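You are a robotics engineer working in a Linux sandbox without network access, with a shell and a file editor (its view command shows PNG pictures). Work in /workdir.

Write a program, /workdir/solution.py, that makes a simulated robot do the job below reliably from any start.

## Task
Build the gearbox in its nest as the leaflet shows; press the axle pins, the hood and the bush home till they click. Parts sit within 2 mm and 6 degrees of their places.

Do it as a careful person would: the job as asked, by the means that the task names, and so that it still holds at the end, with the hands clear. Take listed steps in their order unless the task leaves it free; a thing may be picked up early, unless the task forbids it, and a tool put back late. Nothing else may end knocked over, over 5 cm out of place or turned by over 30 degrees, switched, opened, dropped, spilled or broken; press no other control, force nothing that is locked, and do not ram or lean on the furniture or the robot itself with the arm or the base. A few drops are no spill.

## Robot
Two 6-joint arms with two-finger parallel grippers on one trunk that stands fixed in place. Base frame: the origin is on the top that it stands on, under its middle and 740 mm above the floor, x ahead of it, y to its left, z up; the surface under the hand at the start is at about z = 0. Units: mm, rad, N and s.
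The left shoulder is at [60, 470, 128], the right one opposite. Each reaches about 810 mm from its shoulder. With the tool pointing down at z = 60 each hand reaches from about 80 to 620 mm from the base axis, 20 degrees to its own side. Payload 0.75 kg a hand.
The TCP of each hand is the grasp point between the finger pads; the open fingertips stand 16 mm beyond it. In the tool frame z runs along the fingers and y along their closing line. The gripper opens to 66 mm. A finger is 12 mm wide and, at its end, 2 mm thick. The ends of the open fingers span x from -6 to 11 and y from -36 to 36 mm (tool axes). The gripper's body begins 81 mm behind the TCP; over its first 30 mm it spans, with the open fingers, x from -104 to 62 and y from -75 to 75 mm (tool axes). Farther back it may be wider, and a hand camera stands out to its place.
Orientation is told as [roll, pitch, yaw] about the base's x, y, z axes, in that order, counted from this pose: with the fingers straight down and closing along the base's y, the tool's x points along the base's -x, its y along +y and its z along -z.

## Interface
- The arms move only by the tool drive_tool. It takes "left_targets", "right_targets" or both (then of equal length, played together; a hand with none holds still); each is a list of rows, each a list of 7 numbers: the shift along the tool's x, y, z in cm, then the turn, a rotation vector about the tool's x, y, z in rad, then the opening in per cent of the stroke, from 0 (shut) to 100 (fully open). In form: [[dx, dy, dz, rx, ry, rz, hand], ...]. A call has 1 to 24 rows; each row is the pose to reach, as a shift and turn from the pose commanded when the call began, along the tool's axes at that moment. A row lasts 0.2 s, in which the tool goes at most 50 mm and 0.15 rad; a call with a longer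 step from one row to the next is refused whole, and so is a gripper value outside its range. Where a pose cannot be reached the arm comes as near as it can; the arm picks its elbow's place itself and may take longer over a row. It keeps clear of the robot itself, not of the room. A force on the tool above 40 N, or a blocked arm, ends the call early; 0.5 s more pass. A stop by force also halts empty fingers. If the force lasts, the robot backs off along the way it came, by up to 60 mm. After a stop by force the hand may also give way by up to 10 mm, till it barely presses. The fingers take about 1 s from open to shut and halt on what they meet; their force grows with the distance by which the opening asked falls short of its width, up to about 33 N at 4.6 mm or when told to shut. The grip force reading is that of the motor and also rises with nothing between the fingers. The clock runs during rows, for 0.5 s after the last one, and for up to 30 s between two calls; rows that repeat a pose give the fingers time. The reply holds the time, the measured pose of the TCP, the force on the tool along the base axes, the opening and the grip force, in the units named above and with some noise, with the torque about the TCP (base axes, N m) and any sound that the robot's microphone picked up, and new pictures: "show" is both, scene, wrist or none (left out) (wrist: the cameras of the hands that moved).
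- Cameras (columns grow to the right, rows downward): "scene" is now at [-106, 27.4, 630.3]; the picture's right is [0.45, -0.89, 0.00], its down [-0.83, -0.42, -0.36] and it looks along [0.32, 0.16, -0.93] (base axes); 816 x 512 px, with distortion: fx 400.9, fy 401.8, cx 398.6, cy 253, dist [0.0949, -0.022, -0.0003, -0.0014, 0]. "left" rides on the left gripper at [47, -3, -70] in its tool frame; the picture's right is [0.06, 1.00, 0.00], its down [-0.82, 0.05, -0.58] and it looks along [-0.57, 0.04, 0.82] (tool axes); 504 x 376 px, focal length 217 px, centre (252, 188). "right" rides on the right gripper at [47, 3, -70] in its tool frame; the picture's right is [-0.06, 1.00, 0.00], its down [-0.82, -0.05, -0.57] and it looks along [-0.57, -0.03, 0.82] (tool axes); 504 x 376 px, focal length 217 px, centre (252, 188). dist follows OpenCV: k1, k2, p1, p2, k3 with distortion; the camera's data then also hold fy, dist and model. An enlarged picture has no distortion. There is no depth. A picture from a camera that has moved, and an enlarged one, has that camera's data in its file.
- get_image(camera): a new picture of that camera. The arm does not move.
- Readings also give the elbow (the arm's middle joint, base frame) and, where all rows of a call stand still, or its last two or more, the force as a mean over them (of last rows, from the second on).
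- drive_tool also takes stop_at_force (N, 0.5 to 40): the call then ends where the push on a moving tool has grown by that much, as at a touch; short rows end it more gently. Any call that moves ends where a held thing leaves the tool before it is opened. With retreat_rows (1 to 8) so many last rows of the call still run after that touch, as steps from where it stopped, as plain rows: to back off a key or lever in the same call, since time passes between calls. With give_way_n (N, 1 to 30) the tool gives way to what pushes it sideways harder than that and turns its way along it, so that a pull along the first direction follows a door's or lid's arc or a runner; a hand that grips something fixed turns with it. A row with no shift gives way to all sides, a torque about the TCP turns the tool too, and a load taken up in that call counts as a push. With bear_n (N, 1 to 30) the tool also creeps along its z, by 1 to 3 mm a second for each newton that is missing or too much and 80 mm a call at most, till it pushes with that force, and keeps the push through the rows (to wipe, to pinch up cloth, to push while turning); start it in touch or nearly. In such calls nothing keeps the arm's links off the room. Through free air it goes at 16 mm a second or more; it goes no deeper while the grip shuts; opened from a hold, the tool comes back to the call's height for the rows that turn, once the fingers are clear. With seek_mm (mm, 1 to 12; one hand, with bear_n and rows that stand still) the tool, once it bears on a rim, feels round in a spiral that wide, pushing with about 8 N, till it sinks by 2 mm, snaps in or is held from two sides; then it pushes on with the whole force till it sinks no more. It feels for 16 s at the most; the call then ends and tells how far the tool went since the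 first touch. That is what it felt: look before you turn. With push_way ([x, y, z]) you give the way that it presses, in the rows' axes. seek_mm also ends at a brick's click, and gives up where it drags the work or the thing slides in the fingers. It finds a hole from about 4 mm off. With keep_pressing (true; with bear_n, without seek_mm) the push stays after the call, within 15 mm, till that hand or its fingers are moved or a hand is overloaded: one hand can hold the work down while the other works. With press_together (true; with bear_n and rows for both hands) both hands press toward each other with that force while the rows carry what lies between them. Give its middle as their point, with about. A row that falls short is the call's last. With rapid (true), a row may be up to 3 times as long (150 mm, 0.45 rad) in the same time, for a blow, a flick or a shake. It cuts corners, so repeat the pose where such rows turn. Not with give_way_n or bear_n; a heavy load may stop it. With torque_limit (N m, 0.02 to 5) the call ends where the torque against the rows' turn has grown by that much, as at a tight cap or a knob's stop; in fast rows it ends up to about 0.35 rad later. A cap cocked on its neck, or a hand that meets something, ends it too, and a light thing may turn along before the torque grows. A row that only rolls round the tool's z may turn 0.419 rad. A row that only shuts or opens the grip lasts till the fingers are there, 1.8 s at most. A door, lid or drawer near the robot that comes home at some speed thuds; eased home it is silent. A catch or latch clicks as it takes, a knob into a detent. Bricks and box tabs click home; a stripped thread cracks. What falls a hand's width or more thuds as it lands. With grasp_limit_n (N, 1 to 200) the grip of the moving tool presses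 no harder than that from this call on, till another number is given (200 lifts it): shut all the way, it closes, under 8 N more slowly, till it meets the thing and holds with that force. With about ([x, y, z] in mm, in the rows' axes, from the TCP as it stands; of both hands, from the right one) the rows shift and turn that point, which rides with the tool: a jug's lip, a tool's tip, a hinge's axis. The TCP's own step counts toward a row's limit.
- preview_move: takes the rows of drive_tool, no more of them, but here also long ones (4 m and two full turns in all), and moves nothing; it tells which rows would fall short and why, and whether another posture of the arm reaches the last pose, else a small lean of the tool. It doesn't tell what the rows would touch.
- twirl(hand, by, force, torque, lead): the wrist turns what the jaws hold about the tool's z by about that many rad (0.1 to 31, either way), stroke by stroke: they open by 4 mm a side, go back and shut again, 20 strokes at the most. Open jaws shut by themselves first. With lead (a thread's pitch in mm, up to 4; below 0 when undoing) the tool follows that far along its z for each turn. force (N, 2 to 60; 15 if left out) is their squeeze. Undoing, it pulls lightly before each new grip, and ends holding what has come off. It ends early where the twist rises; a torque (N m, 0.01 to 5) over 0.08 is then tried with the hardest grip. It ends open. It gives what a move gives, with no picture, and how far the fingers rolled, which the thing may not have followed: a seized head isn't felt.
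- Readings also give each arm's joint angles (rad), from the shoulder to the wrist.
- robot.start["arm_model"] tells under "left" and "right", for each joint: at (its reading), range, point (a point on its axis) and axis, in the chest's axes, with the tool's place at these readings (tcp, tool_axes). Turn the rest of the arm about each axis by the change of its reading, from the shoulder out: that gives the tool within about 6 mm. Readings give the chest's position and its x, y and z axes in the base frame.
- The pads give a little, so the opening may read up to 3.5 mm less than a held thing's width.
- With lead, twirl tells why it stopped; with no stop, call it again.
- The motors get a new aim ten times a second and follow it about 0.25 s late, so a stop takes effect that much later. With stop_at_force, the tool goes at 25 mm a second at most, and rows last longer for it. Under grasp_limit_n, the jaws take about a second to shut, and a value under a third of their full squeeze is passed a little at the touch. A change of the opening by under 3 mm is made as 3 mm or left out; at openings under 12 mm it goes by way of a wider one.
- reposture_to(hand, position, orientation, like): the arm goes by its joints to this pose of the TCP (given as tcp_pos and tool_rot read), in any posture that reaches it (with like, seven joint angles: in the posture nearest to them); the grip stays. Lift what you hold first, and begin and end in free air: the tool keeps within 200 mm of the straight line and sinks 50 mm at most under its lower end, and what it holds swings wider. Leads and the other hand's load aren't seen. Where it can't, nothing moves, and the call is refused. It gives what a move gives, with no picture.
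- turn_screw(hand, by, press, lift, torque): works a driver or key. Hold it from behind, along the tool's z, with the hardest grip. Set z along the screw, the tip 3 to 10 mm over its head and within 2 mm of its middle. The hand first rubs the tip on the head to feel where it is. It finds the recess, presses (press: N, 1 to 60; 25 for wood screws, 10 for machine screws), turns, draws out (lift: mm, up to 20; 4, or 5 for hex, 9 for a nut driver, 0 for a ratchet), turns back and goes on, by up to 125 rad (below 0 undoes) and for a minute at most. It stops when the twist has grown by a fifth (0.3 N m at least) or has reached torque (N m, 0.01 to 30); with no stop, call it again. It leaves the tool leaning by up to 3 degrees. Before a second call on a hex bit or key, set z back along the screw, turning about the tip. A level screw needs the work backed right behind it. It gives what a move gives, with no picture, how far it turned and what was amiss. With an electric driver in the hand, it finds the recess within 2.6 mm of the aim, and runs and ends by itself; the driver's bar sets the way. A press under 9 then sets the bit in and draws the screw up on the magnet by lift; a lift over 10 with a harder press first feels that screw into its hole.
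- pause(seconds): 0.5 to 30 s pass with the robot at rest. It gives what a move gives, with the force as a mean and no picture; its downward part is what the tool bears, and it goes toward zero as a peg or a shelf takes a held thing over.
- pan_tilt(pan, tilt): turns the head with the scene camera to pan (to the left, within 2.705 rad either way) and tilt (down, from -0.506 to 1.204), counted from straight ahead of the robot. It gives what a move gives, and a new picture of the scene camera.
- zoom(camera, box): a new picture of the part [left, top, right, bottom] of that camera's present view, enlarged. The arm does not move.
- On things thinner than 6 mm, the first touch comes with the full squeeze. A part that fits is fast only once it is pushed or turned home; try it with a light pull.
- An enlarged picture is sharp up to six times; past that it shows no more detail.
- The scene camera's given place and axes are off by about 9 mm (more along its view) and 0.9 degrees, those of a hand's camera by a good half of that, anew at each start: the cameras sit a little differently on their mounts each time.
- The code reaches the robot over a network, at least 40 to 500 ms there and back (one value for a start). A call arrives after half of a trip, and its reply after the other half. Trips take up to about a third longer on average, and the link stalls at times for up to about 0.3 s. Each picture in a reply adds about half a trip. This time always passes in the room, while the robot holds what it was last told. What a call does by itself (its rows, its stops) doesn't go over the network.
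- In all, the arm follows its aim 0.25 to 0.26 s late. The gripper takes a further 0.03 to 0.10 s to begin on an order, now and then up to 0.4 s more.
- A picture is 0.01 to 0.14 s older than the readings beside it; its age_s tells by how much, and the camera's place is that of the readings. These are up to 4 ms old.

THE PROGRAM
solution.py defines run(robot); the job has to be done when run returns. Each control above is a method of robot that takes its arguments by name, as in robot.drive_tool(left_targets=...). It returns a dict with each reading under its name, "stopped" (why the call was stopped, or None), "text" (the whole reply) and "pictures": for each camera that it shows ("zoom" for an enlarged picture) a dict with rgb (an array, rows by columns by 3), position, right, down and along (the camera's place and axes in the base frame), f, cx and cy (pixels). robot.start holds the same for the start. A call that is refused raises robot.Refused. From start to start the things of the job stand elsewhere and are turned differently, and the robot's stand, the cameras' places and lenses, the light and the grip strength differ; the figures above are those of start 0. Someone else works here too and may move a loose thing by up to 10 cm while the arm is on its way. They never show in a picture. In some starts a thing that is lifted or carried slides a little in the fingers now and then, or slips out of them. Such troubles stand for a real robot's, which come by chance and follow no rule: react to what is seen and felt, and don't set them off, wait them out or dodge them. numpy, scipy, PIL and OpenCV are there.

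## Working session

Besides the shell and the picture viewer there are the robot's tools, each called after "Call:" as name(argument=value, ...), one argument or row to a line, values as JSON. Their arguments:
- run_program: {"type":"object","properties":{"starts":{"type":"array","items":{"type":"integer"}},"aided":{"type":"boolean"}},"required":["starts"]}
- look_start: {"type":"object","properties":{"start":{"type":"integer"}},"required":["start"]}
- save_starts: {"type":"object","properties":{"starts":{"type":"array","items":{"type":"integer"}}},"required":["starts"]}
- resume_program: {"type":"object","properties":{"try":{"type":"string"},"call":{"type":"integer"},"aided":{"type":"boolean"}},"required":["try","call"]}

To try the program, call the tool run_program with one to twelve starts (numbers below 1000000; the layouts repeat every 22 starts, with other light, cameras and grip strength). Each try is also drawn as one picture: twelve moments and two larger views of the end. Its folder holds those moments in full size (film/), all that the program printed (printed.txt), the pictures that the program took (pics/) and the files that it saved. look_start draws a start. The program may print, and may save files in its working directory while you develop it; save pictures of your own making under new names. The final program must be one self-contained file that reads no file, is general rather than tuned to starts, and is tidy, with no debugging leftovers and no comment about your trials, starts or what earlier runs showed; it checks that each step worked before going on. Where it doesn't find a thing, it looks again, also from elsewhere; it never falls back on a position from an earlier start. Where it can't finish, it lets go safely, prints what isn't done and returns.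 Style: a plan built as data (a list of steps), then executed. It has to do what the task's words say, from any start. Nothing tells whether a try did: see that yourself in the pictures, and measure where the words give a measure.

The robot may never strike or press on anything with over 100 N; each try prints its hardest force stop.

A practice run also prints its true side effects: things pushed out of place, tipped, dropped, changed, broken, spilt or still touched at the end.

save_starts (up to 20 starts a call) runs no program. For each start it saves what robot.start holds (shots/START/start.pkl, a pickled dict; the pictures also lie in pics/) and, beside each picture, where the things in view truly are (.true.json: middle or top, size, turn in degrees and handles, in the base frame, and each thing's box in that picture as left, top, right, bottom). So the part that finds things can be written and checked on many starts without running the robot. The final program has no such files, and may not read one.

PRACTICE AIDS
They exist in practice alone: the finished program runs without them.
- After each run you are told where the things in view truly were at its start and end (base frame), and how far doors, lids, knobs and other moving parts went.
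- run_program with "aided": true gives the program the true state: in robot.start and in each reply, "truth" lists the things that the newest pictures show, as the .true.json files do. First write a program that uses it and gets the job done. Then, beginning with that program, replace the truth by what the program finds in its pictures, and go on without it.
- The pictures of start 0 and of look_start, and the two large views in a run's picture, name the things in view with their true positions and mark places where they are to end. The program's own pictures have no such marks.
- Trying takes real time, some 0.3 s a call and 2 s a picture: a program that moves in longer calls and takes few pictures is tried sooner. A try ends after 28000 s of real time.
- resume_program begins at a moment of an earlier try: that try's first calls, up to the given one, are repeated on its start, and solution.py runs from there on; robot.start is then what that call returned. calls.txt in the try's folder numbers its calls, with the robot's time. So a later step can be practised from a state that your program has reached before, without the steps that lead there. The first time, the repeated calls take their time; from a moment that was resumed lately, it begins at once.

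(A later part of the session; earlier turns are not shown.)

Call:
run_program(
  starts=[69,66,68,67],
)

```text
start 69: the program ran to its end; ended at 555 s after 851 calls; force stops 0; side effects: none; picture: runs/024_start69/film.png
truly, at the start (base frame, mm): gear housing middle [64.0, -153.0, 20.0], turned -16.0 degrees; white gear middle [179.0, 237.0, 18.0], turned 89.0 degrees; yellow gear middle [180.0, 297.0, 18.0], turned 89.0 degrees; red gear middle [179.0, 177.0, 18.0], turned 89.0 degrees; output gear middle [235.0, 41.0, 10.0], turned -130.0 degrees; worm motor middle [265.0, -186.0, 8.0], turned -15.0 degrees; motor driver board middle [179.0, -360.0, 7.0], turned 15.0 degrees; gearbox hood middle [-48.0, 186.0, 10.0], turned 37.0 degrees; output bush middle [306.0, -284.0, 6.0], turned -47.0 degrees; housing parts board middle [100.0, -220.0, 6.0], turned 85.0 degrees; gear parts board middle [134.0, 237.0, 9.0], turned 89.0 degrees
truly, at the end (base frame, mm): gear housing middle [130.0, 20.0, 23.0], turned 90.0 degrees; white gear middle [178.0, 236.0, 18.0], turned 90.0 degrees; yellow gear middle [179.0, 296.0, 18.0], turned 90.0 degrees; red gear middle [178.0, 176.0, 18.0], turned 90.0 degrees; output gear middle [235.0, 41.0, 10.0], turned -130.0 degrees; worm motor middle [265.0, -186.0, 8.0], turned -15.0 degrees; motor driver board middle [179.0, -360.0, 7.0], turned 15.0 degrees; gearbox hood middle [-48.0, 186.0, 10.0], turned 37.0 degrees; output bush middle [306.0, -284.0, 6.0], turned -47.0 degrees; gear parts board middle [133.0, 236.0, 9.0], turned 90.0 degrees; housing parts board middle [100.0, -220.0, 6.0], turned 85.0 degrees
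Setback: no hand can take the motor as it lies
Setback: no hand can take the motor as it lies
Setback: no hand can take the motor as it lies
Setback: no hand can take the motor as it lies
Setback: no hand can take the motor as it lies
Not done: lay the motor into its pocket; set the driver board on its studs; put the white gear on its pin; put the yellow gear on its pin; put the red gear on its pin; put the output gear on its shaft; press the hood home; press the bush home

start 66: the program ran to its end; ended at 493 s after 665 calls; force stops 2, the hardest at 41 N; side effects: none; picture: runs/024_start66/film.png
truly, at the start (base frame, mm): gear housing middle [14.0, -171.0, 20.0], turned 179.0 degrees; white gear middle [120.0, 200.0, 18.0], turned 90.0 degrees; yellow gear middle [120.0, 260.0, 18.0], turned 90.0 degrees; red gear middle [120.0, 140.0, 18.0], turned 90.0 degrees; output gear middle [188.0, 216.0, 10.0], turned -162.0 degrees; worm motor middle [108.0, -213.0, 13.0], turned -78.0 degrees; motor driver board middle [194.0, -18.0, 7.0], turned 44.0 degrees; gearbox hood middle [-114.0, 224.0, 10.0], turned 16.0 degrees; output bush middle [217.0, -83.0, 6.0], turned -90.0 degrees; gear parts board middle [75.0, 200.0, 9.0], turned 90.0 degrees; housing parts board middle [42.0, -239.0, 6.0], turned 79.0 degrees
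truly, at the end (base frame, mm): gear housing middle [80.0, -30.0, 23.0], turned 90.0 degrees; white gear middle [120.0, 200.0, 18.0], turned 90.0 degrees; yellow gear middle [120.0, 260.0, 18.0], turned 90.0 degrees; red gear middle [120.0, 140.0, 18.0], turned 90.0 degrees; output gear middle [188.0, 216.0, 10.0], turned -162.0 degrees; worm motor middle [198.0, -153.0, 8.0], turned 180.0 degrees; motor driver board middle [194.0, -18.0, 7.0], turned 44.0 degrees; axle pin middle [72.0, -45.0, 23.0], turned 101.0 degrees; axle pin middle [72.0, -9.0, 23.0], turned 165.0 degrees; gearbox hood middle [-114.0, 224.0, 10.0], turned 16.0 degrees; output bush middle [217.0, -83.0, 6.0], turned -90.0 degrees; gear parts board middle [75.0, 200.0, 9.0], turned 90.0 degrees; housing parts board middle [42.0, -239.0, 6.0], turned 79.0 degrees
Setback: the motor is not where it was
Setback: no hand can take the motor as it lies
Setback: no hand can take the motor as it lies
Setback: no hand can take the motor as it lies
Setback: no hand can take the motor as it lies
Not done: lay the motor into its pocket; set the driver board on its studs; put the white gear on its pin; put the yellow gear on its pin; put the red gear on its pin; put the output gear on its shaft; press the hood home; press the bush home

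start 68: the program ran to its end; ended at 419 s after 314 calls; force stops 0; side effects: none; picture: runs/024_start68/film.png
truly, at the start (base frame, mm): gear housing middle [189.0, -81.0, 18.0], turned -11.0 degrees; white gear middle [227.0, 273.0, 18.0], turned 116.0 degrees; yellow gear middle [201.0, 327.0, 18.0], turned 116.0 degrees; red gear middle [252.0, 219.0, 18.0], turned 116.0 degrees; output gear middle [-167.0, 278.0, 10.0], turned -92.0 degrees; worm motor middle [72.0, -267.0, 9.0], turned 73.0 degrees; motor driver board middle [74.0, -99.0, 12.0], turned 44.0 degrees; gearbox hood middle [-47.0, 317.0, 10.0], turned 67.0 degrees; output bush middle [-35.0, 91.0, 6.0], turned 97.0 degrees; gear parts board middle [186.0, 254.0, 9.0], turned 116.0 degrees; housing parts board middle [58.0, -158.0, 6.0], turned 88.0 degrees
truly, at the end (base frame, mm): gear housing middle [80.0, 70.0, 23.0], turned 90.0 degrees; white gear middle [226.0, 271.0, 18.0], turned 116.0 degrees; yellow gear middle [200.0, 325.0, 18.0], turned 116.0 degrees; red gear middle [252.0, 217.0, 18.0], turned 116.0 degrees; worm motor middle [89.0, 35.0, 19.0], turned 90.0 degrees; motor driver board middle [74.0, -99.0, 12.0], turned 44.0 degrees; axle pin middle [72.0, 55.0, 23.0], turned 75.0 degrees; axle pin middle [83.0, 73.0, 23.0], turned 88.0 degrees; axle pin middle [72.0, 91.0, 23.0], turned 90.0 degrees; gearbox hood middle [-47.0, 317.0, 10.0], turned 67.0 degrees; output bush middle [-35.0, 91.0, 6.0], turned 97.0 degrees; housing parts board middle [58.0, -158.0, 6.0], turned 88.0 degrees; gear parts board middle [185.0, 251.0, 9.0], turned 116.0 degrees; gearbox leaflet middle [-168.0, -14.0, 133.0], turned 89.0 degrees
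Setback: the right hand cannot reach there
Setback: the right hand cannot reach there
Setback: the right hand cannot reach there
Setback: the right hand cannot reach there
Setback: the right hand cannot reach there
Setback: the right hand cannot reach there
Setback: the right hand cannot reach there
Setback: the right hand cannot reach there
Setback: the right hand cannot reach there
Setback: the right hand cannot reach there
Not done: lay the motor into its pocket; set the driver board on its studs; put the white gear on its pin; put the yellow gear on its pin; put the red gear on its pin; put the output gear on its shaft; press the hood home; press the bush home

start 67: the program ran to its end; ended at 1361 s after 1327 calls; force stops 0; side effects: none; picture: runs/024_start67/film.png
truly, at the start (base frame, mm): gear housing middle [157.0, -162.0, 20.0], turned 168.0 degrees; white gear middle [170.0, 205.0, 18.0], turned 87.0 degrees; yellow gear middle [173.0, 265.0, 18.0], turned 87.0 degrees; red gear middle [167.0, 145.0, 18.0], turned 87.0 degrees; output gear middle [117.0, 90.0, 24.0], turned 135.0 degrees; worm motor middle [70.0, -322.0, 13.0], turned 50.0 degrees; motor driver board middle [96.0, -29.0, 21.0], turned 171.0 degrees; gearbox hood middle [-32.0, 285.0, 10.0], turned -114.0 degrees; output bush middle [230.0, -243.0, 6.0], turned 64.0 degrees; gear parts board middle [125.0, 208.0, 9.0], turned 87.0 degrees; housing parts board middle [65.0, -225.0, 6.0], turned 83.0 degrees
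truly, at the end (base frame, mm): gear housing middle [130.0, 21.0, 23.0], turned 90.0 degrees; white gear middle [122.0, 5.0, 20.0], turned 69.0 degrees; yellow gear middle [132.0, 22.0, 24.0], turned 64.0 degrees; red gear middle [122.0, 43.0, 29.0], turned 86.0 degrees; output gear middle [132.0, 65.0, 40.0], turned 119.0 degrees; worm motor middle [139.0, -14.0, 19.0], turned 91.0 degrees; motor driver board middle [115.0, -24.0, 23.0], turned -90.0 degrees; gearbox hood middle [286.0, 23.0, 10.0], turned 0.0 degrees; output bush middle [230.0, -243.0, 6.0], turned 64.0 degrees; gear parts board middle [125.0, 210.0, 9.0], turned 87.0 degrees; housing parts board middle [65.0, -225.0, 6.0], turned 83.0 degrees
Setback: the white gear is not where it was
Setback: no hand can take the hood as it lies
Setback: no hand can take the hood as it lies
Setback: no hand can take the hood as it lies
Setback: no hand can take the hood as it lies
Setback: no hand can take the hood as it lies
Not done: press the hood home; press the bush home
```

```bash
cd /workdir && ls runs | tail -5 && for s in 69 66; do echo "#### $s"; grep -v "settle" runs/024_start$s/out.txt | cut -c1-190 | head -110; done
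```

```text
023_start44
024_start66
024_start67
024_start68
024_start69
#### 69
== find the nest call 0 clock 0.0
  search nest [0.65 0.65] [118.91  17.35  11.49] 91.02 0.54
  nest 0.66 1000 [-10.58  -2.55   3.92  -2.8    6.51   2.  ] pic 21
  nest 0.67 1000 [-0.23 -0.02 -0.19 -0.14  0.23  0.01] pic 23
  nest 0.69 1000 [-0.86  0.91  0.34 -0.1   0.19  0.01] pic 25
  nest 0.74 1000 [ 1.51  0.51 -0.2  -0.03 -0.39  0.03] pic 27
  nest 0.71 1000 [-1.65 -0.28 -0.32 -0.33  0.77 -0.35] pic 29
  nest 0.69 1000 [ 7.94 -6.35  3.06 -0.74 -1.17  0.86] pic 31
  nest 0.7 1000 [-0.26  0.35 -0.08  0.06 -0.24  0.08] pic 33
  nest 0.7 1000 [-0.44 -0.01 -0.33 -0.22 -0.2   0.04] pic 35
  nest 0.74 1000 [ 0.99 -0.44  0.04  0.15 -0.38 -0.03] pic 37
  nest 0.7 1000 [-0.89  0.35  0.13 -0.23  0.23  0.1 ] pic 39
  nest [129.34  24.08  -1.21] 90.73 [array([  27.,   14.,   -3., -119.,   21.,   20.]), array([ -2.,   5.,   2.,  30., -21.,   5.])]
  res [1.47 0.53 0.35 0.49 0.41 0.16]
== find the parts call 54 clock 90.4
  search housing [0.58 0.61] [  64.65 -149.93    6.36] -15.82 3.21
  search motor [0.51 0.52] [ 257.88 -178.72   -2.07] -14.38 2.14
  search driver board [0.6 0.6] [ 181.85 -353.05    4.61] 15.32 0.75
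  search output gear [0.46 0.47] [231.46  45.59   2.16] 0.33 0.63
  search hood [0.81 0.8 ] [-49.   192.31 -12.97] 37.23 6.55
  search bush [0.75 0.68] [ 308.76 -276.93    2.09] 1.42 1.78
  search white gear [0.58 0.66] [175.97 240.99  10.47] 6.84 0.85
  search yellow gear [0.5  0.53] [175.77 300.9   10.34] 0.06 0.35
  search red gear [0.38 0.46] [175.94 180.99  11.31] 6.49 1.34
== clear the nest call 56 clock 93.3
== set the housing into the nest call 58 clock 114.7
  plan right 1.29 pitch 0.0 shift [0. 0.] twist [-104.89    8.72]
  sight housing [0.59 0.59 0.59] 0.64 0.52 [  64.93 -151.17    3.79] 0.33 [ 0.28 -1.24 -2.57  2.48 -2.22  0.48] pic 40
  plan right 1.26 pitch 0.0 shift [0. 0.] twist [-104.41    8.72]
  again 0.69 [-0.46 -0.31  0.18  0.13 -0.13  0.07] pic 43
  shut 57.0 [-0.07  0.23  0.47 -0.23  0.01 -0.08]
  held 0.61 1000 [ 0.16 -0.05 -0.2  -0.81  0.03 -0.  ] pic 45
  held 0.59 1000 [-0.01 -0.02 -0.01  0.05  0.01 -0.01] pic 47
  asm 0.61 820 [-0.19 -0.18 -0.2  -0.04 -0.04  0.04]
  sunk [ 0.05 -1.25  3.11 -1.14  0.25  0.1 ] entry 5.9 [-0.3  0.6  5.6]
  down [ 0.2  -0.47  1.03  0.13 -0.02  0.04] [ 2.1 15.5  0.4]
  wiggled [-0.26 -0.52  0.53  0.36 -0.13  0.03] [ 1.  8. -4.]
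  asm 0.67 1000 [-0.05  0.22 -0.32  0.09  0.07 -0.01]
  seat 0.58 1000 [-0.04 -0.28  0.   -0.18  0.54  0.14] pic 49
== press the first axle pin home call 94 clock 163.0
  search rack of pins [0.86 0.92] [ 96.64 206.2    2.01] 90.01 0.81
  plan left 0.01 pitch 0.0 shift [0. 0.] twist [-6.97 -6.72]
  sight rack 0.81 pin 0.91 [ 96.36 205.68   3.98] [-0.1  -0.52  1.48  0.97  0.03  0.27] pic 68
  plan left 0.01 pitch 0.0 shift [0. 0.] twist [-6.67 -6.72]
  again 0.91 [-0.01  0.26 -0.13  0.11  0.    0.02] pic 71
  shut 2.7 [-0.86  0.1  -0.16 -0.27 -0.16  0.03]
  held 0.76 67 [-0.59  0.08 -0.13 -0.31  0.52  0.  ] pic 73
  held 0.71 69 [-0.06 -0.    0.12  0.09 -0.02  0.  ] pic 75
  asm 0.52 809 [-0.02  0.1  -0.53  0.06  0.06 -0.01]
  sunk [ 0.45  0.04  0.99  1.38  0.15 -0.22] entry 4.05 [-1.6  4.1  5. ]
  down [ 0.55 -1.3   1.22 -0.52 -0.15 -0.17] [  2.4 -11.7   3.8]
   ! 141 drive_tool None snap []
  press 6 [ 0.38 -0.83 -0.39 -0.45 -0.07 -0.25] [-0.3 -2.2 14.5]
  asm 0.55 856 [ 0.01  0.61 -0.53 -0.11 -0.01  0.05]
  seat 0.84 79 [ 0.    0.18  0.7   0.17 -0.06 -0.07] pic 77
== press the second axle pin home call 147 clock 223.4
  plan left 0.01 pitch 0.0 shift [0. 0.] twist [7.45 6.76]
  sight rack 0.87 pin 0.81 [ 96.78 203.84   4.32] [ 0.41 -1.82  0.31 -0.1   0.07  0.3 ] pic 78
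  plan left 0.01 pitch 0.0 shift [0. 0.] twist [-7.29  6.76]
  again 0.83 [-0.77  0.1  -0.28  0.34 -0.04 -0.01] pic 81
  shut 2.7 [ 0.25  0.2  -0.05  0.08 -0.08  0.02]
  held 0.73 66 [ 0.26  0.11 -0.05 -0.31  0.95 -0.  ] pic 83
  held 0.67 65 [-0.06  0.01  0.17 -0.06 -0.01 -0.  ] pic 85
  asm 0.51 764 [ 0.15  0.45 -0.17 -0.06  0.04 -0.14]
  sunk [ 0.43 -0.72  7.18  1.87  0.29  0.02] entry 8.8 [ 1.9 -1.7  7.3]
  down [ 0.62 -0.97  6.21 -0.67 -0.2  -0.15] [ 1.8 -6.   6.7]
  wiggled [ 0.58 -0.16  5.22 -0.67 -0.19 -0.12] [ 3.2 -7.3  4.2]
  press 6 [ 0.12 -0.05  3.42 -0.68 -0.17 -0.15] [ 2.4 -8.  13.5]
   ! 180 drive_tool None snap []
  press 12 [ 0.03  0.8  -0.97 -0.69 -0.13 -0.12] [  2.6 -10.4  18.8]
  asm 0.52 878 [-0.02  0.75 -0.11 -0.07 -0.14 -0.07]
  seat 0.68 63 [ 0.09  0.22 -0.93 -0.81  0.02  0.  ] pic 87
== press the third axle pin home call 186 clock 272.9
  plan left 1.55 pitch 12.03 shift [0. 0.] twist [6.63 7.72]
  sight rack 0.84 pin 0.84 [ 96.64 204.02   3.72] [-0.06  0.2  -0.64  0.1   0.02 -0.11] pic 88
  plan left 1.54 pitch 12.03 shift [0. 0.] twist [6.53 7.72]
  again 0.87 [-0.13  0.01  0.06  0.09  0.04 -0.  ] pic 91
  shut 2.7 [-0.72 -0.04 -0.34  0.16  0.35  0.17]
  held 0.55 66 [ 0.43  0.15 -0.01 -0.41  2.94  0.  ] pic 93
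  held 0.57 62 [-1.07 -0.12  0.25  0.14 -2.17 -0.  ] pic 95
  asm 0.51 681 [ 0.07  0.78 -0.7  -0.25 -0.35 -0.51]
  sunk [ 0.36 -0.46 11.31 -0.47  0.12  0.05] entry 13.45 [-0.4  4.4  1. ]
  down [ 0.75 -1.4   4.2  -0.69 -0.29  0.01] [0.2 2.6 9.7]
  press 6 [ 0.74 -1.29  3.71 -0.69 -0.29  0.  ] [ 0.1 -2.  12.6]
   ! 223 drive_tool None snap []
  press 12 [ 0.4  -0.63 -0.94 -0.5  -0.26 -0.18] [ 1.  -4.5 19. ]
  asm 0.55 875 [ 0.33  0.26 -0.33  0.19 -0.32 -0.16]
  seat 0.63 51 [-0.03  0.07  0.14 -0.44  0.09 -0.02] pic 97
== lay the motor into its pocket call 229 clock 326.2
  plan left 28.17 pitch 24.06 shift [0. 0.] twist [-128.31   -8.28]
  sight motor [0.49 0.48 0.47] 0.77 0.6 [ 256.48 -177.34   -1.79] 0.28 [-1.4   1.37  0.28  1.3  -1.47 -0.08] pic 98
SETBACK no hand can take the motor as it lies
ASIDE motor
SETBACK no hand can take the motor as it lies
ASIDE motor
SETBACK no hand can take the motor as it lies
ASIDE motor
SETBACK no hand can take the motor as it lies
ASIDE motor
SETBACK no hand can take the motor as it lies
== end call 851 cpu 54.73
#### 66
== find the nest call 0 clock 0.0
  search nest [0.57 0.57] [ 85.01 -25.73  -9.78] 90.17 0.78
  nest 0.75 1000 [-12.25 -12.11   3.39  -1.79   0.86  -0.12] pic 22
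  nest 0.69 1000 [-0.5   0.45  0.18  0.15 -0.06 -0.13] pic 24
  nest 0.73 1000 [-0.11  0.79  0.02  0.4  -0.12 -0.04] pic 26
  nest 0.69 1000 [ 0.64 -0.7   0.36 -0.15 -0.1   0.03] pic 28
  nest 0.74 1000 [-2.93 -0.15  0.49  0.39  0.99 -0.41] pic 30
  nest 0.74 1000 [-1.88  7.85 -0.33  0.76 -1.26  0.44] pic 32
  nest 0.78 1000 [-0.53  0.2  -0.17 -0.23 -0.18  0.1 ] pic 34
  nest 0.76 1000 [-0.38 -0.13 -0.06 -0.25 -0.07  0.01] pic 36
  nest 0.71 1000 [ 0.41  0.23 -0.13  0.04  0.08 -0.01] pic 38
  nest 0.81 968 [-0.52 -0.57 -0.13 -0.08 -0.06  0.14] pic 40
  nest [ 76.42 -29.48   0.07] 90.03 [array([ -2.,   2.,   7., -11.,  17.,   1.]), array([-12.,  -7.,  11.,  25.,  11.,  -1.])]
  res [0.94 1.01 0.26 0.23 0.34 0.15]
== find the parts call 55 clock 78.0
  search housing [0.6  0.57] [  11.45 -170.2     4.09] 178.51 0.98
  search motor [0.41 0.29] [ 103.05 -203.48    6.4 ] -78.61 0.35
  search driver board [0.66 0.65] [188.41 -16.91   3.28] 43.54 1.04
  search output gear [0.48 0.45] [181.92 214.14   2.28] -1.41 0.45
  search hood [0.71 0.45] [-116.54  227.27   -9.68] 15.26 2.17
  search bush [0.7  0.74] [211.46 -81.88   1.29] -2.97 3.65
  search white gear [0.62 0.67] [116.6  200.39  10.85] 7.12 1.16
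  search yellow gear [0.52 0.54] [116.7  260.51  10.75] 0.21 0.67
  search red gear [0.46 0.48] [116.92 140.57  11.06] 6.17 1.33
== clear the nest call 57 clock 80.3
== set the housing into the nest call 59 clock 98.9
  plan right 8.3 pitch 12.03 shift [-42.   0.] twist [87.27  2.4 ]
  sight housing [0.55 0.55 0.55] 0.71 0.53 [   9.8  -170.32    4.7 ] 0.46 [-1.65 -0.12  0.61  0.09 -0.85  0.28] pic 41
  plan right 8.26 pitch 12.03 shift [-42.   0.] twist [87.22  2.4 ]
  again 0.69 [ 0.2   0.24  0.01 -0.13 -0.09  0.06] pic 44
  shut 57.0 [-1.27  0.14  0.27 -0.12  0.79 -0.06]
  held 0.62 1000 [-0.38 -0.    2.52 -0.28  2.87 -0.18] pic 46
  held 0.66 1000 [ 0.02 -0.04 -0.04  0.08  0.04  0.02] pic 48
  asm 0.73 702 [-0.25  0.14 -0.07 -0.03  0.17  0.18]
  sunk [-0.15 -0.05  2.11 -2.06 -0.57 -0.18] entry 5.9 [0.9 1.  5.1]
  down [-0.73  0.42  0.59  0.01 -0.12 -0.08] [ 0.1 11.5 -2.8]
  asm 0.71 1000 [-0.37  0.12  0.08  0.02  0.07  0.16]
  seat 0.63 961 [ 0.32 -0.18  0.12  0.17  0.38  0.09] pic 50
== press the first axle pin home call 103 clock 149.3
  search rack of pins [0.89 0.86] [ 38.86 167.    -4.81] 90.59 3.17
  plan left 2.22 pitch 0.0 shift [0. 0.] twist [19.17 29.14]
  sight rack 0.82 pin 0.84 [ 36.01 164.21   4.71] [-3.23 -2.8  10.54 -1.3   2.74 -0.61] pic 70
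  plan left 2.14 pitch 12.03 shift [0. 0.] twist [18.98 74.14]
  again 0.83 [-0.14  0.12 -0.07  0.28  0.11  0.03] pic 73
  shut 2.7 [ 0.05 -0.36  0.19  0.12 -0.01  0.09]
  held 0.55 67 [-0.91  0.14  0.37 -0.04  0.41  0.  ] pic 75
  held 0.57 65 [ 0.28 -0.21  0.42  0.7   1.13 -0.  ] pic 77
  asm 0.61 885 [ 0.85 -0.53 -0.46 -0.02  0.19 -0.14]
  sunk [ 0.44  0.45  0.63  0.73  0.8  -0.1 ] entry 4.05 [-0.1  1.1  6.5]
  down [ 0.18 -0.49  0.68 -0.24  0.04  0.02] [  2.4 -13.9   4.7]
   ! 152 drive_tool None snap []
  press 6 [-0.16 -0.18 -0.71 -0.22  0.1   0.07] [ 0.5 -4.2 18.7]
  asm 0.62 885 [ 1.35  0.01 -0.63 -0.16  0.33 -0.19]
  seat 0.64 77 [ 0.03  0.04  1.34  0.08 -1.   -0.01] pic 79
  asm 0.66 886 [ 0.42 -0.31 -0.14 -0.18  0.39 -0.12]
  top press 6 [-0.87 -1.01 -0.5   0.27 -0.1  -0.03] [ 1.3 -8.6 19.3]
  top press 12 [-0.72 -0.89 -0.59  0.31  0.06 -0.14] [-0.9  2.1 23.5]
  top press 18 [-1.2  -0.88 -0.6   0.3   0.32 -0.2 ] [-0.5  4.5 30.1]
   ! 170 drive_tool stopped in row 7 (left hand): the force on the tool passed its limit at 40 N (the readings are from after the  None ["left hand out of reach, approached as far as the arm
  top press 25 [-1.25 -1.07 -0.44 -0.04  0.46 -0.15] [-0.5  5.9 -0.9]
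   ! 171 drive_tool stopped in row 5 (left hand): the force on the tool passed its limit at 41 N (the readings are from after the  None ["left hand out of reach, approached as far as the arm
  top press 31 [-1.22 -0.86 -0.43  0.01  0.36 -0.15] [ 0.8  7.5 -1.3]
  asm 0.67 873 [ 0.55 -0.49  0.06 -0.15  0.34 -0.07]
  seat 0.65 79 [-0.04  0.09  0.3   0.04 -0.14  0.1 ] pic 83
== press the second axle pin home call 175 clock 220.8
  plan left 1.46 pitch 0.0 shift [0. 0.] twist [ 4.43 42.97]
  sight rack 0.86 pin 0.89 [ 35.67 164.19   4.79] [-0.33  0.01  0.05  0.12  0.35  0.06] pic 84
  plan left 1.46 pitch 0.0 shift [0. 0.] twist [ 4.54 42.97]
  again 0.87 [-0.1  -0.07 -0.07  0.23  0.07 -0.01] pic 87
  shut 2.7 [-0.21 -0.4   0.36  0.09  0.04  0.38]
  held 0.69 77 [-1.13 -0.01  0.23  0.44  0.93 -0.  ] pic 89
  held 0.61 78 [ 0.48 -0.12  0.24  0.3   1.61  0.  ] pic 91
  asm 0.63 878 [ 0.56 -0.79  0.03 -0.16  0.3  -0.12]
  sunk [-0.41 -0.09  7.57  2.18  0.98 -0.01] entry 8.8 [-0.1 -2.3  5.9]
  down [-0.23 -0.75  6.24 -0.62 -0.2  -0.08] [ 0. -2. -1.]
  wiggled [-0.03 -0.94  6.62 -0.78 -0.04  0.08] [ 1.  -5.7  2.8]
  wiggled [ 0.4  -0.68  6.41 -0.86  0.04  0.19] [ 0.  -2.   0.2]
  press 6 [ 0.06 -0.13  4.34 -0.62 -0.05  0.2 ] [ 0.5 -3.4  9.7]
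   ! 219 drive_tool None snap []
  press 12 [-0.44  0.83 -1.21 -0.22 -0.04  0.1 ] [ -0.9 -11.9  19.9]
  asm 0.63 874 [ 0.75 -0.31 -0.11 -0.18  0.29 -0.13]
  seat 0.73 67 [-0.07  0.11 -1.11 -0.55 -0.08 -0.02] pic 93
== press the third axle pin home call 225 clock 278.3
  plan left 4.41 pitch 12.03 shift [0. 0.] twist [ 5.12 74.09]
  sight rack 0.84 pin 0.78 [ 35.57 164.33   4.69] [-0.13  0.16 -0.17  0.02  0.11  0.02] pic 94
  plan left 4.41 pitch 12.03 shift [0. 0.] twist [ 5.16 74.09]
  again 0.87 [-0.05  0.02  0.1   0.12  0.04 -0.02] pic 97
  shut 2.7 [ 0.02 -0.62  0.41 -0.22  0.2  -0.14]
  held 0.6 66 [-1.05  0.05  0.34  0.11  0.58  0.  ] pic 99
  held 0.68 64 [-0.15  0.01  0.33  0.08  0.07  0.  ] pic 101
  asm 0.64 847 [ 1.   -0.02 -0.42 -0.21  0.08 -0.22]
  sunk [-0.56  0.07  9.94  1.07  0.23 -0.05] entry 13.45 [0.9 1.9 5. ]
  down [-0.23 -0.59  5.07 -0.74  0.03 -0.15] [  1.3 -11.4   5.2]
   ! 260 drive_tool None snap []
  press 6 [-0.34  0.11 -0.2  -0.63  0.01 -0.13] [ 0.5 -7.9 13.7]
  asm 0.65 774 [ 0.5   0.06 -0.28 -0.18  0.1  -0.11]
  seat 0.71 53 [-0.05  0.06 -0.06 -0.44  0.09  0.02] pic 103
== lay the motor into its pocket call 266 clock 320.9
ASIDE motor
  plan right 0.43 pitch 0.0 shift [0. 0.] twist [ 20.58 -65.52]
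  sight motor [0.09 0.09 0.09] 0.18 0.07 [ 117.19 -179.23    9.53] 11.55 [ 14.14  24.25   3.12 -10.12   5.01 -18.42] pic 104
SETBACK the motor is not where it was
  search motor [0.38 0.37] [  10.77 -197.62    8.06] -74.65 0.71
ASIDE motor
  plan right 0.4 pitch 0.0 shift [0. 0.] twist [  5.09 -65.52]
  sight motor [0.33 0.32 0.32] 0.77 0.4 [  10.46 -197.58    5.32] 0.69 [-0.31  0.04 -2.73  0.94  0.64  0.11] pic 125
  plan right 0.4 pitch 0.0 shift [0. 0.] twist [  5.15 -65.52]
  again 0.67 [-0.09  0.03 -0.38  0.13  0.06  0.03] pic 128
  shut 18.6 [0.41 0.3  0.06 0.16 0.02 0.08]
  held 0.74 698 [-0.39 -0.1   1.76  0.16 -0.32 -0.95] pic 130
```

```bash
cd /workdir && grep -v "settle" runs/024_start66/out.txt | cut -c1-190 | sed -n '111,135p'; echo "#### 68"; grep -v "settle" runs/024_start68/out.txt | cut -c1-190 | sed -n '/lay the motor/,$p' | head -40; echo "### 67"; grep -v "settle\|  nest \|plan\|again" runs/024_start67/out.txt | cut -c1-170 | head -150
```

```text
SETBACK no hand can take the motor as it lies
ASIDE motor
  plan right 0.78 pitch 0.0 shift [0. 0.] twist [-65.07 -65.52]
  sight motor [0.5  0.5  0.49] 0.74 0.62 [ 203.72 -153.95    0.12] 0.81 [ 0.44  0.22 -0.05  0.93 -1.33 -0.26] pic 131
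  plan right 0.79 pitch 0.0 shift [0. 0.] twist [-65.31 -65.52]
  again 0.75 [-0.23  0.4  -0.35  0.16 -0.23  0.09] pic 134
  shut 18.6 [ 0.32 -0.63  0.47  0.03 -0.   -0.28]
  held 0.7 707 [ 0.02 -0.11  0.14  0.36  0.1  -1.01] pic 136
SETBACK no hand can take the motor as it lies
ASIDE motor
  plan right 0.79 pitch 0.0 shift [0. 0.] twist [-65.77 -65.52]
  sight motor [0.51 0.5  0.5 ] 0.75 0.61 [ 203.42 -153.06    0.11] 0.73 [ 0.17  0.25 -0.13  1.08 -1.2  -0.44] pic 137
  plan right 0.8 pitch 0.0 shift [0. 0.] twist [-66.23 -65.52]
  again 0.76 [-0.28 -0.   -0.43  0.12 -0.28  0.06] pic 140
  shut 18.6 [-0.18  0.31  0.26 -0.18 -0.08  0.05]
  held 0.71 710 [-0.09 -0.07  0.25  0.06  0.13 -1.01] pic 142
SETBACK no hand can take the motor as it lies
ASIDE motor
  plan right 0.79 pitch 0.0 shift [0. 0.] twist [-65.62 -65.52]
  sight motor [0.47 0.47 0.47] 0.75 0.6 [ 203.66 -152.9    -0.17] 0.81 [ 0.33  0.48  0.29  1.38 -1.69 -0.06] pic 143
  plan right 0.79 pitch 0.0 shift [0. 0.] twist [-65.71 -65.52]
  again 0.76 [ 0.1   0.06 -0.1   0.02 -0.01 -0.  ] pic 146
  shut 18.6 [ 0.43 -0.26  0.36  0.03 -0.07  0.02]
  held 0.71 709 [ 0.42 -0.07  0.05  0.1   0.04 -0.96] pic 148
SETBACK no hand can take the motor as it lies
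#### 68
== lay the motor into its pocket call 233 clock 320.9
ASIDE motor
  plan right 0.4 pitch 0.0 shift [0. 0.] twist [-15.63 -63.64]
  sight motor [0.56 0.55 0.55] 0.83 0.66 [  70.87 -275.95    0.15] 3.37 [ 4.01 -1.24 -5.02  3.68  0.14  0.17] pic 100
  plan right 0.41 pitch 0.0 shift [0. 0.] twist [-14.3  -63.64]
  again 0.78 [ 0.43 -0.11 -0.2   0.13 -0.08 -0.07] pic 103
  shut 18.6 [ 0.33  0.29 -0.19 -0.3   0.17  0.12]
  held 0.66 721 [ 0.83 -0.16  0.63  0.3   0.12 -1.33] pic 105
  plan right 7.98 pitch 24.06 shift [0. 0.] twist [-63.53   3.13]
  sight motor [0.48 0.47 0.47] 0.8 0.64 [ 206.75 -177.86    0.85] 0.1 [-0.29  0.75  0.39  0.85 -0.51 -0.08] pic 106
  plan right 7.94 pitch 24.06 shift [0. 0.] twist [-63.72   3.13]
  again 0.82 [ 0.39 -0.17 -0.09  0.02 -0.17 -0.1 ] pic 109
  shut 18.6 [ 0.36  0.17  0.83  0.15  0.02 -0.07]
  held 0.72 701 [ 0.51 -0.06 -0.23  0.46 -0.07 -1.19] pic 111
  held 0.7 704 [ 0.03  0.   -0.09 -0.04 -0.18 -0.01] pic 113
  asm 0.48 777 [-0.28  1.29 -0.7  -0.43  0.1   0.16]
  sunk [ 0.06 -2.43  0.96 -1.    0.09 -0.15] entry 5.6 [ -1.6 -21.5   1.1]
  down [-0.05 -1.05  0.74 -0.32 -0.05  0.07] [ 1.1 23.3  2.3]
SETBACK the right hand cannot reach there
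SETBACK the right hand cannot reach there
SETBACK the right hand cannot reach there
SETBACK the right hand cannot reach there
SETBACK the right hand cannot reach there
SETBACK the right hand cannot reach there
SETBACK the right hand cannot reach there
SETBACK the right hand cannot reach there
SETBACK the right hand cannot reach there
SETBACK the right hand cannot reach there
== end call 314 cpu 43.64
### 67
== find the nest call 0 clock 0.0
  search nest [0.58 0.58] [119.15  16.5    6.78] 90.17 1.24
  res [1.51 0.89 0.25 0.28 0.55 0.12]
== find the parts call 56 clock 98.9
  search housing [0.57 0.63] [ 157.93 -164.62    4.73] 167.57 1.76
  search motor [0.45 0.43] [  66.04 -332.16    2.55] 49.13 10.21
  search driver board [0.62 0.58] [100.72 -32.07   2.05] -8.17 0.24
  search output gear [0.52 0.51] [120.36  88.3    5.91] 4.69 0.64
  search hood [0.8  0.31] [-30.5  282.41  -5.68] -114.25 1.42
  search bush [0.76 0.79] [ 229.96 -244.8     1.73] -0.33 3.54
  search white gear [0.65 0.66] [171.72 203.22   9.11] 3.93 2.0
  search yellow gear [0.59 0.62] [174.13 262.29  10.17] 9.7 1.83
  search red gear [0.49 0.45] [168.47 143.24  10.34] 3.17 1.32
== clear the nest call 58 clock 101.8
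ASIDE driver board
  sight driver board [0.64 0.64 0.63] 0.78 0.6 [ 96.79 -31.05  13.76] 0.33 [-3.93  1.02 11.72  0.21  0.5  -0.34] pic 42
  shut 10.8 [ 0.18  0.91 -0.89  0.09 -0.08 -0.1 ]
  held 0.68 485 [ 0.44 -0.11  0.24 -0.52 -0.17 -0.02] pic 47
ASIDE output gear
  sight output gear [0.49 0.48 0.48] 0.71 0.6 [119.02  87.84  14.37] 0.3 [-1.34 -0.46  8.46  0.87  0.23  0.08] pic 48
  shut 13.0 [-0.25 -0.08 -1.45 -0.21  0.02  0.03]
  held 0.65 717 [ 0.64 -0.17 -0.4   0.1  -0.48 -0.01] pic 53
== set the housing into the nest call 177 clock 230.0
  sight housing [0.5 0.5 0.5] 0.66 0.48 [ 155.21 -166.35    4.71] 0.76 [-2.71 -1.73 -0.02  0.75 -1.2   0.31] pic 54
  shut 57.2 [ 0.02  0.09 -0.56  0.22  0.06  0.03]
  held 0.6 1000 [ 1.12 -0.21 -0.41  0.01  0.13 -0.04] pic 59
  held 0.57 1000 [ 0.01 -0.03 -0.12  0.01  0.03  0.01] pic 61
  asm 0.6 704 [-0.06  0.3  -0.32 -0.31 -0.06 -0.03]
  sunk [ 0.12 -0.39  1.61 -0.81  0.11  0.01] entry 5.9 [ -2.1 -13.3   3.3]
  down [ 0.21 -0.22  0.71  0.11  0.14 -0.1 ] [ 1.3 12.   0.4]
  asm 0.63 1000 [-0.05  0.28 -0.3  -0.05  0.2  -0.01]
  seat 0.56 1000 [-0.28  0.66  0.02 -0.17  0.42  0.1 ] pic 63
== press the first axle pin home call 213 clock 278.2
  search rack of pins [0.9  0.92] [ 90.61 172.98   0.92] 86.86 1.25
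  sight rack 0.81 pin 0.85 [ 89.62 172.11   3.41] [-0.92 -0.89  1.93  1.41  0.2   0.16] pic 84
  shut 2.4 [-0.7  -0.56 -0.15  0.09  0.46 -0.03]
  held 0.64 76 [ 1.08  0.15  0.23 -0.1   0.82 -0.  ] pic 89
  held 0.65 74 [-0.02  0.    0.03  0.14  0.09 -0.  ] pic 91
  asm 0.63 767 [ 0.5  -0.52 -0.19  0.06 -0.1  -0.38]
  sunk [-0.01  0.49  0.59  1.27  0.28 -0.12] entry 4.05 [0.4 1.2 5.2]
  down [ 0.22 -0.58  0.5  -0.09 -0.   -0.17] [  2.8 -13.2   2.1]
   ! 266 drive_tool None snap []
  press 6 [ 0.03 -0.38 -0.4  -0.09 -0.01 -0.16] [ 1.1 -4.5 17.4]
  asm 0.6 845 [ 0.39 -1.7  -0.46 -0.05 -0.34 -0.29]
  seat 0.76 85 [-0.03  0.15  0.27  0.66  0.45  0.09] pic 93
== press the second axle pin home call 272 clock 351.6
  sight rack 0.85 pin 0.83 [ 89.39 172.89   3.36] [-0.24  0.79 -0.06  0.32  0.92 -0.17] pic 94
  shut 2.4 [ 0.23 -0.75  0.67  0.04 -0.14 -0.11]
  held 0.63 71 [ 0.25  0.05  0.4   0.14  0.73 -0.  ] pic 99
  held 0.63 66 [-0.14  0.06  0.34 -0.03  0.08 -0.  ] pic 101
  asm 0.63 806 [ 0.12 -1.45  0.07  0.14  0.3  -0.15]
  sunk [ 0.03  1.57  6.02  1.63 -0.12 -0.11] entry 8.8 [-1.4  8.9  4.6]
  down [ 0.58 -0.12  5.42 -0.5  -0.12  0.12] [ 0.7 -8.   7. ]
  press 6 [ 0.73  0.38  3.86 -0.48 -0.    0.02] [ 0.3 -3.6 10. ]
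   ! 301 drive_tool None snap []
  press 12 [ 0.08  2.05 -1.01 -0.02  0.08  0.04] [ 0.1 -6.5 20.1]
  asm 0.64 867 [ 0.41 -0.44 -0.05  0.06  0.27 -0.13]
  seat 0.67 61 [ 0.04  0.24 -0.6  -0.79 -0.22  0.05] pic 103
== press the third axle pin home call 307 clock 396.3
  sight rack 0.69 pin 0.84 [ 89.25 172.87   3.48] [-0.05 -0.03 -0.27 -0.34  0.41 -0.14] pic 104
  shut 2.4 [ 0.43 -0.07  0.06  0.04  0.14  0.22]
  held 0.65 60 [ 0.94  0.17  0.29 -0.15  0.65  0.  ] pic 109
  held 0.68 60 [-0.04 -0.03  0.21  0.13  0.12  0.  ] pic 111
  asm 0.56 733 [ 0.63 -1.05 -0.52 -0.11 -0.16 -0.26]
  sunk [ 0.2   0.61  9.89  1.85  0.64 -0.04] entry 13.45 [-2.1 13.5  0.2]
  down [ 0.77 -2.39  8.07 -0.91 -0.13  0.09] [ 1.6 -7.8  9.7]
  wiggled [ 0.84 -2.59  7.84 -1.12 -0.24  0.1 ] [ 1.  -4.4  4.6]
  wiggled [ 0.61 -2.79  7.92 -1.14 -0.36  0.14] [ 1.4 -3.8  4.3]
  press 6 [ 0.84 -3.04  7.51 -1.25 -0.39  0.09] [-1.6  6.5 13.3]
  press 12 [ 1.17 -3.3   6.7  -1.36 -0.42  0.11] [ 0.8 -5.5 24.1]
  asm 0.59 833 [ 0.28 -1.79 -0.67  0.19 -0.29 -0.23]
  seat 0.47 50 [-0.08 -0.01  0.81 -0.46  0.61  0.04] pic 113
  asm 0.6 658 [ 0.13 -1.54 -0.43  0.39 -0.21 -0.27]
  top press 6 [-0.4   3.8  -9.86  1.51  0.31 -0.3 ] [-0.2  0.6  1.3]
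  asm 0.62 655 [ 0.24 -1.73 -0.64  0.27 -0.13 -0.34]
  seat 0.47 30 [ 0.08  0.06  0.43  0.06 -0.26  0.01] pic 117
== lay the motor into its pocket call 360 clock 469.9
ASIDE motor
  sight motor [0.42 0.41 0.4 ] 0.76 0.54 [  65.74 -329.71    2.61] 13.63 [-0.3   2.46  0.07  3.36 -0.69  1.31] pic 118
  shut 19.1 [ 0.32 -0.24  0.04 -0.34  0.38  0.23]
  held 0.62 714 [ 1.33  0.27  0.65 -2.32 -0.51 -0.99] pic 123
  sight motor [0.56 0.56 0.56] 0.8 0.67 [ 291.16 -199.33   -0.02] 0.62 [ 0.95 -0.11  0.54  0.19 -1.28  1.33] pic 124
  shut 18.7 [ 0.38 -0.35 -0.25 -0.22  0.13 -0.16]
  held 0.67 714 [-0.11 -0.22  0.1   0.11  0.02 -0.62] pic 129
  held 0.7 714 [-0.05 -0.01 -0.04  0.02 -0.1  -0.05] pic 131
  asm 0.52 813 [ 0.01 -1.16  0.13 -0.   -0.26 -0.11]
  sunk [-0.13 -1.1   0.72 -1.59  0.5   0.08] entry 5.6 [ 0.2 -1.4  3.9]
  down [-0.11 -0.16  0.04  0.1  -0.14  0.07] [ 2.9 12.1  0.3]
  asm 0.6 887 [ 0.89 -0.98  0.23  0.15  0.41 -0.04]
  seat 0.75 617 [-0.05 -0.11  1.02 -0.08 -0.4   0.75] pic 133
== set the driver board on its studs call 433 clock 563.4
  sight driver board [0.69 0.69 0.69] 0.83 0.66 [233.14 -24.47   0.1 ] 0.18 [ 2.02  0.74 -0.34  0.96 -0.85  0.19] pic 134
  shut 10.8 [-0.36 -0.71 -0.03 -0.25  0.09  0.05]
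  held 0.74 452 [ 0.68 -0.16 -0.41 -0.04 -0.05 -0.04] pic 139
  held 0.73 450 [-0.05  0.01  0.07 -0.14 -0.02 -0.13] pic 141
  asm 0.59 844 [ 0.69 -1.14  0.5  -0.21  0.37 -0.13]
  sunk [ 0.21 -0.29  1.5  -0.27  0.18  0.04] entry 5.1 [ 0.7 -0.6  3.1]
  down [-0.1  -0.25 -0.22  0.09  0.08 -0.04] [ 2.6 12.4 -1. ]
  asm 0.56 986 [ 0.65 -1.24  0.22 -0.11  0.1  -0.15]
  seat 0.76 440 [-0.27  0.53 -0.93  0.43 -0.21  0.06] pic 143
== put the white gear on its pin call 472 clock 618.1
ASIDE white gear
  sight white gear [0.22 0.22 0.22] 0.24 0.17 [173.07 204.44  -1.02] 9.13 [  1.36   1.21 -10.13   1.52 -10.28  17.51] pic 144
SETBACK the white gear is not where it was
  search white gear [0.66 0.67] [171.42 203.35  10.1 ] 3.35 1.27
  sight white gear [0.64 0.63 0.63] 0.88 0.78 [170.73 203.74  11.77] 0.1 [-0.69  0.38  1.67  0.69 -1.19  0.3 ] pic 166
  shut 10.3 [ 0.94 -0.28  0.45 -0.   -0.15 -0.01]
  held 0.86 508 [ 0.57  0.04  0.13  0.16 -0.3   0.08] pic 171
  held 0.86 506 [ 0.01 -0.01 -0.06 -0.02 -0.18  0.01] pic 173
  asm 0.54 623 [ 0.45 -1.87  0.12  0.06  0.23 -0.5 ]
  sunk [-0.31 -0.76 20.61 -0.2  -0.25 -0.02] entry 19.95 [-0.4  7.2  7.2]
  wiggled [-0.23 -1.52 20.44 -0.31 -0.14 -0.01] [-1.   6.6  7.1]
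  wiggled [ 0.15 -2.19 20.36 -0.43 -0.02 -0.  ] [ 0.8 -4.1 12.6]
  held 0.84 507 [ 0.04  0.01 -0.01 -0.06  0.25  0.05] pic 175
  asm 0.5 635 [ 0.33 -1.91  0.22 -0.04  0.32 -0.04]
  sunk [-0.46 -1.52 20.22  1.03  0.09 -0.02] entry 19.95 [-1.1 14.1  3.3]
  wiggled [-0.21 -2.84 20.3   0.98 -0.01  0.15] [ 1.  -1.4 10.2]
  wiggled [-0.14 -3.1  20.32  0.86  0.1   0.1 ] [ 0.5 -6.2  9.9]
  held 0.85 505 [ 0.05  0.   -0.02  0.04  0.39  0.01] pic 177
  asm 0.5 625 [ 0.49 -1.96  0.11 -0.02  0.21 -0.24]
  sunk [ 0.05 -0.78 20.22  1.91  0.34 -0.05] entry 19.95 [-1.6 13.3  5. ]
  wiggled [ 0.3  -1.81 20.4   1.8   0.24  0.07] [0.4 1.9 6.7]
  wiggled [ 0.31 -1.95 20.35  1.81  0.47  0.18] [0.3 0.3 8.7]
  held 0.84 508 [ 0.03  0.   -0.01 -0.02  0.27  0.02] pic 179
  asm 0.53 628 [ 0.25 -1.57  0.35 -0.    0.25  0.13]
  sunk [-0.06  0.92 16.07  2.01  0.16  0.08] entry 19.95 [-0.1  4.9  2. ]
   ! 593 drive_tool None pop []
  down [ 0.47 -1.93  7.49 -0.92 -0.11  0.12] [-0.6 -8.1  5.4]
  wiggled [ 1.55 -1.83  6.51 -1.15  0.    0.32] [ 0.8 -0.6  0.6]
  wiggled [ 1.75 -2.11  6.37 -1.2  -0.22  0.32] [ 1.  -6.7  0.5]
  asm 0.57 970 [ 0.82 -1.68  0.41  0.08  0.49  0.01]
  seat 0.48 580 [ 0.16 -0.61  0.22  0.18 -0.02  0.8 ] pic 181
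== put the yellow gear on its pin call 601 clock 783.1
  sight yellow gear [0.6  0.58 0.49] 0.86 0.71 [173.75 264.51  11.23] 0.19 [-0.38  2.21  1.07  1.26 -1.48  0.08] pic 182
  shut 10.1 [0.11 0.04 0.46 0.2  0.03 0.17]
  held 0.84 526 [  0.57   0.01  -0.12   0.25  -0.04 -12.8 ] pic 187
  held 0.83 523 [ 0.    0.01  0.01 -0.16 -0.01 -0.  ] pic 189
  asm 0.54 649 [ 0.83 -1.95 -0.26  0.16  0.43  0.13]
  sunk [ 0.01  0.5  12.68  0.77 -0.6   0.11] entry 15.2 [-0.4  6.   1.8]
  down [ 0.43 -0.59  1.   -0.02 -0.29  0.17] [0.5 3.2 8.4]
  wiggled [0.73 0.38 0.29 0.11 0.16 0.52] [ 1.  -2.8 10. ]
  asm 0.47 987 [ 0.69 -1.98 -0.06 -0.04  0.45 -0.19]
  seat 0.85 587 [ 0.33 -0.25 -0.15 -0.07 -0.11  2.69] pic 191
== put the red gear on its pin call 637 clock 834.0
  sight red gear [0.47 0.21 0.12] 0.84 0.65 [167.67 144.68  12.15] 0.12 [-0.8   1.44  1.8   0.36  1.16 11.89] pic 192
  shut 10.3 [ 0.52  0.42  0.11  0.25 -0.09 -0.11]
  held 0.79 544 [ 1.11  0.03 -0.13  0.24  0.2  -0.29] pic 197
  held 0.79 536 [ 0.   -0.01 -0.02  0.29 -0.06  0.09] pic 199
  asm 0.59 507 [ 1.07 -1.46  0.52  0.14  0.64  0.06]
  sunk [-0.87 -0.38  6.41  0.97  0.12 -0.07] entry 10.55 [-1.   5.8  1. ]
```

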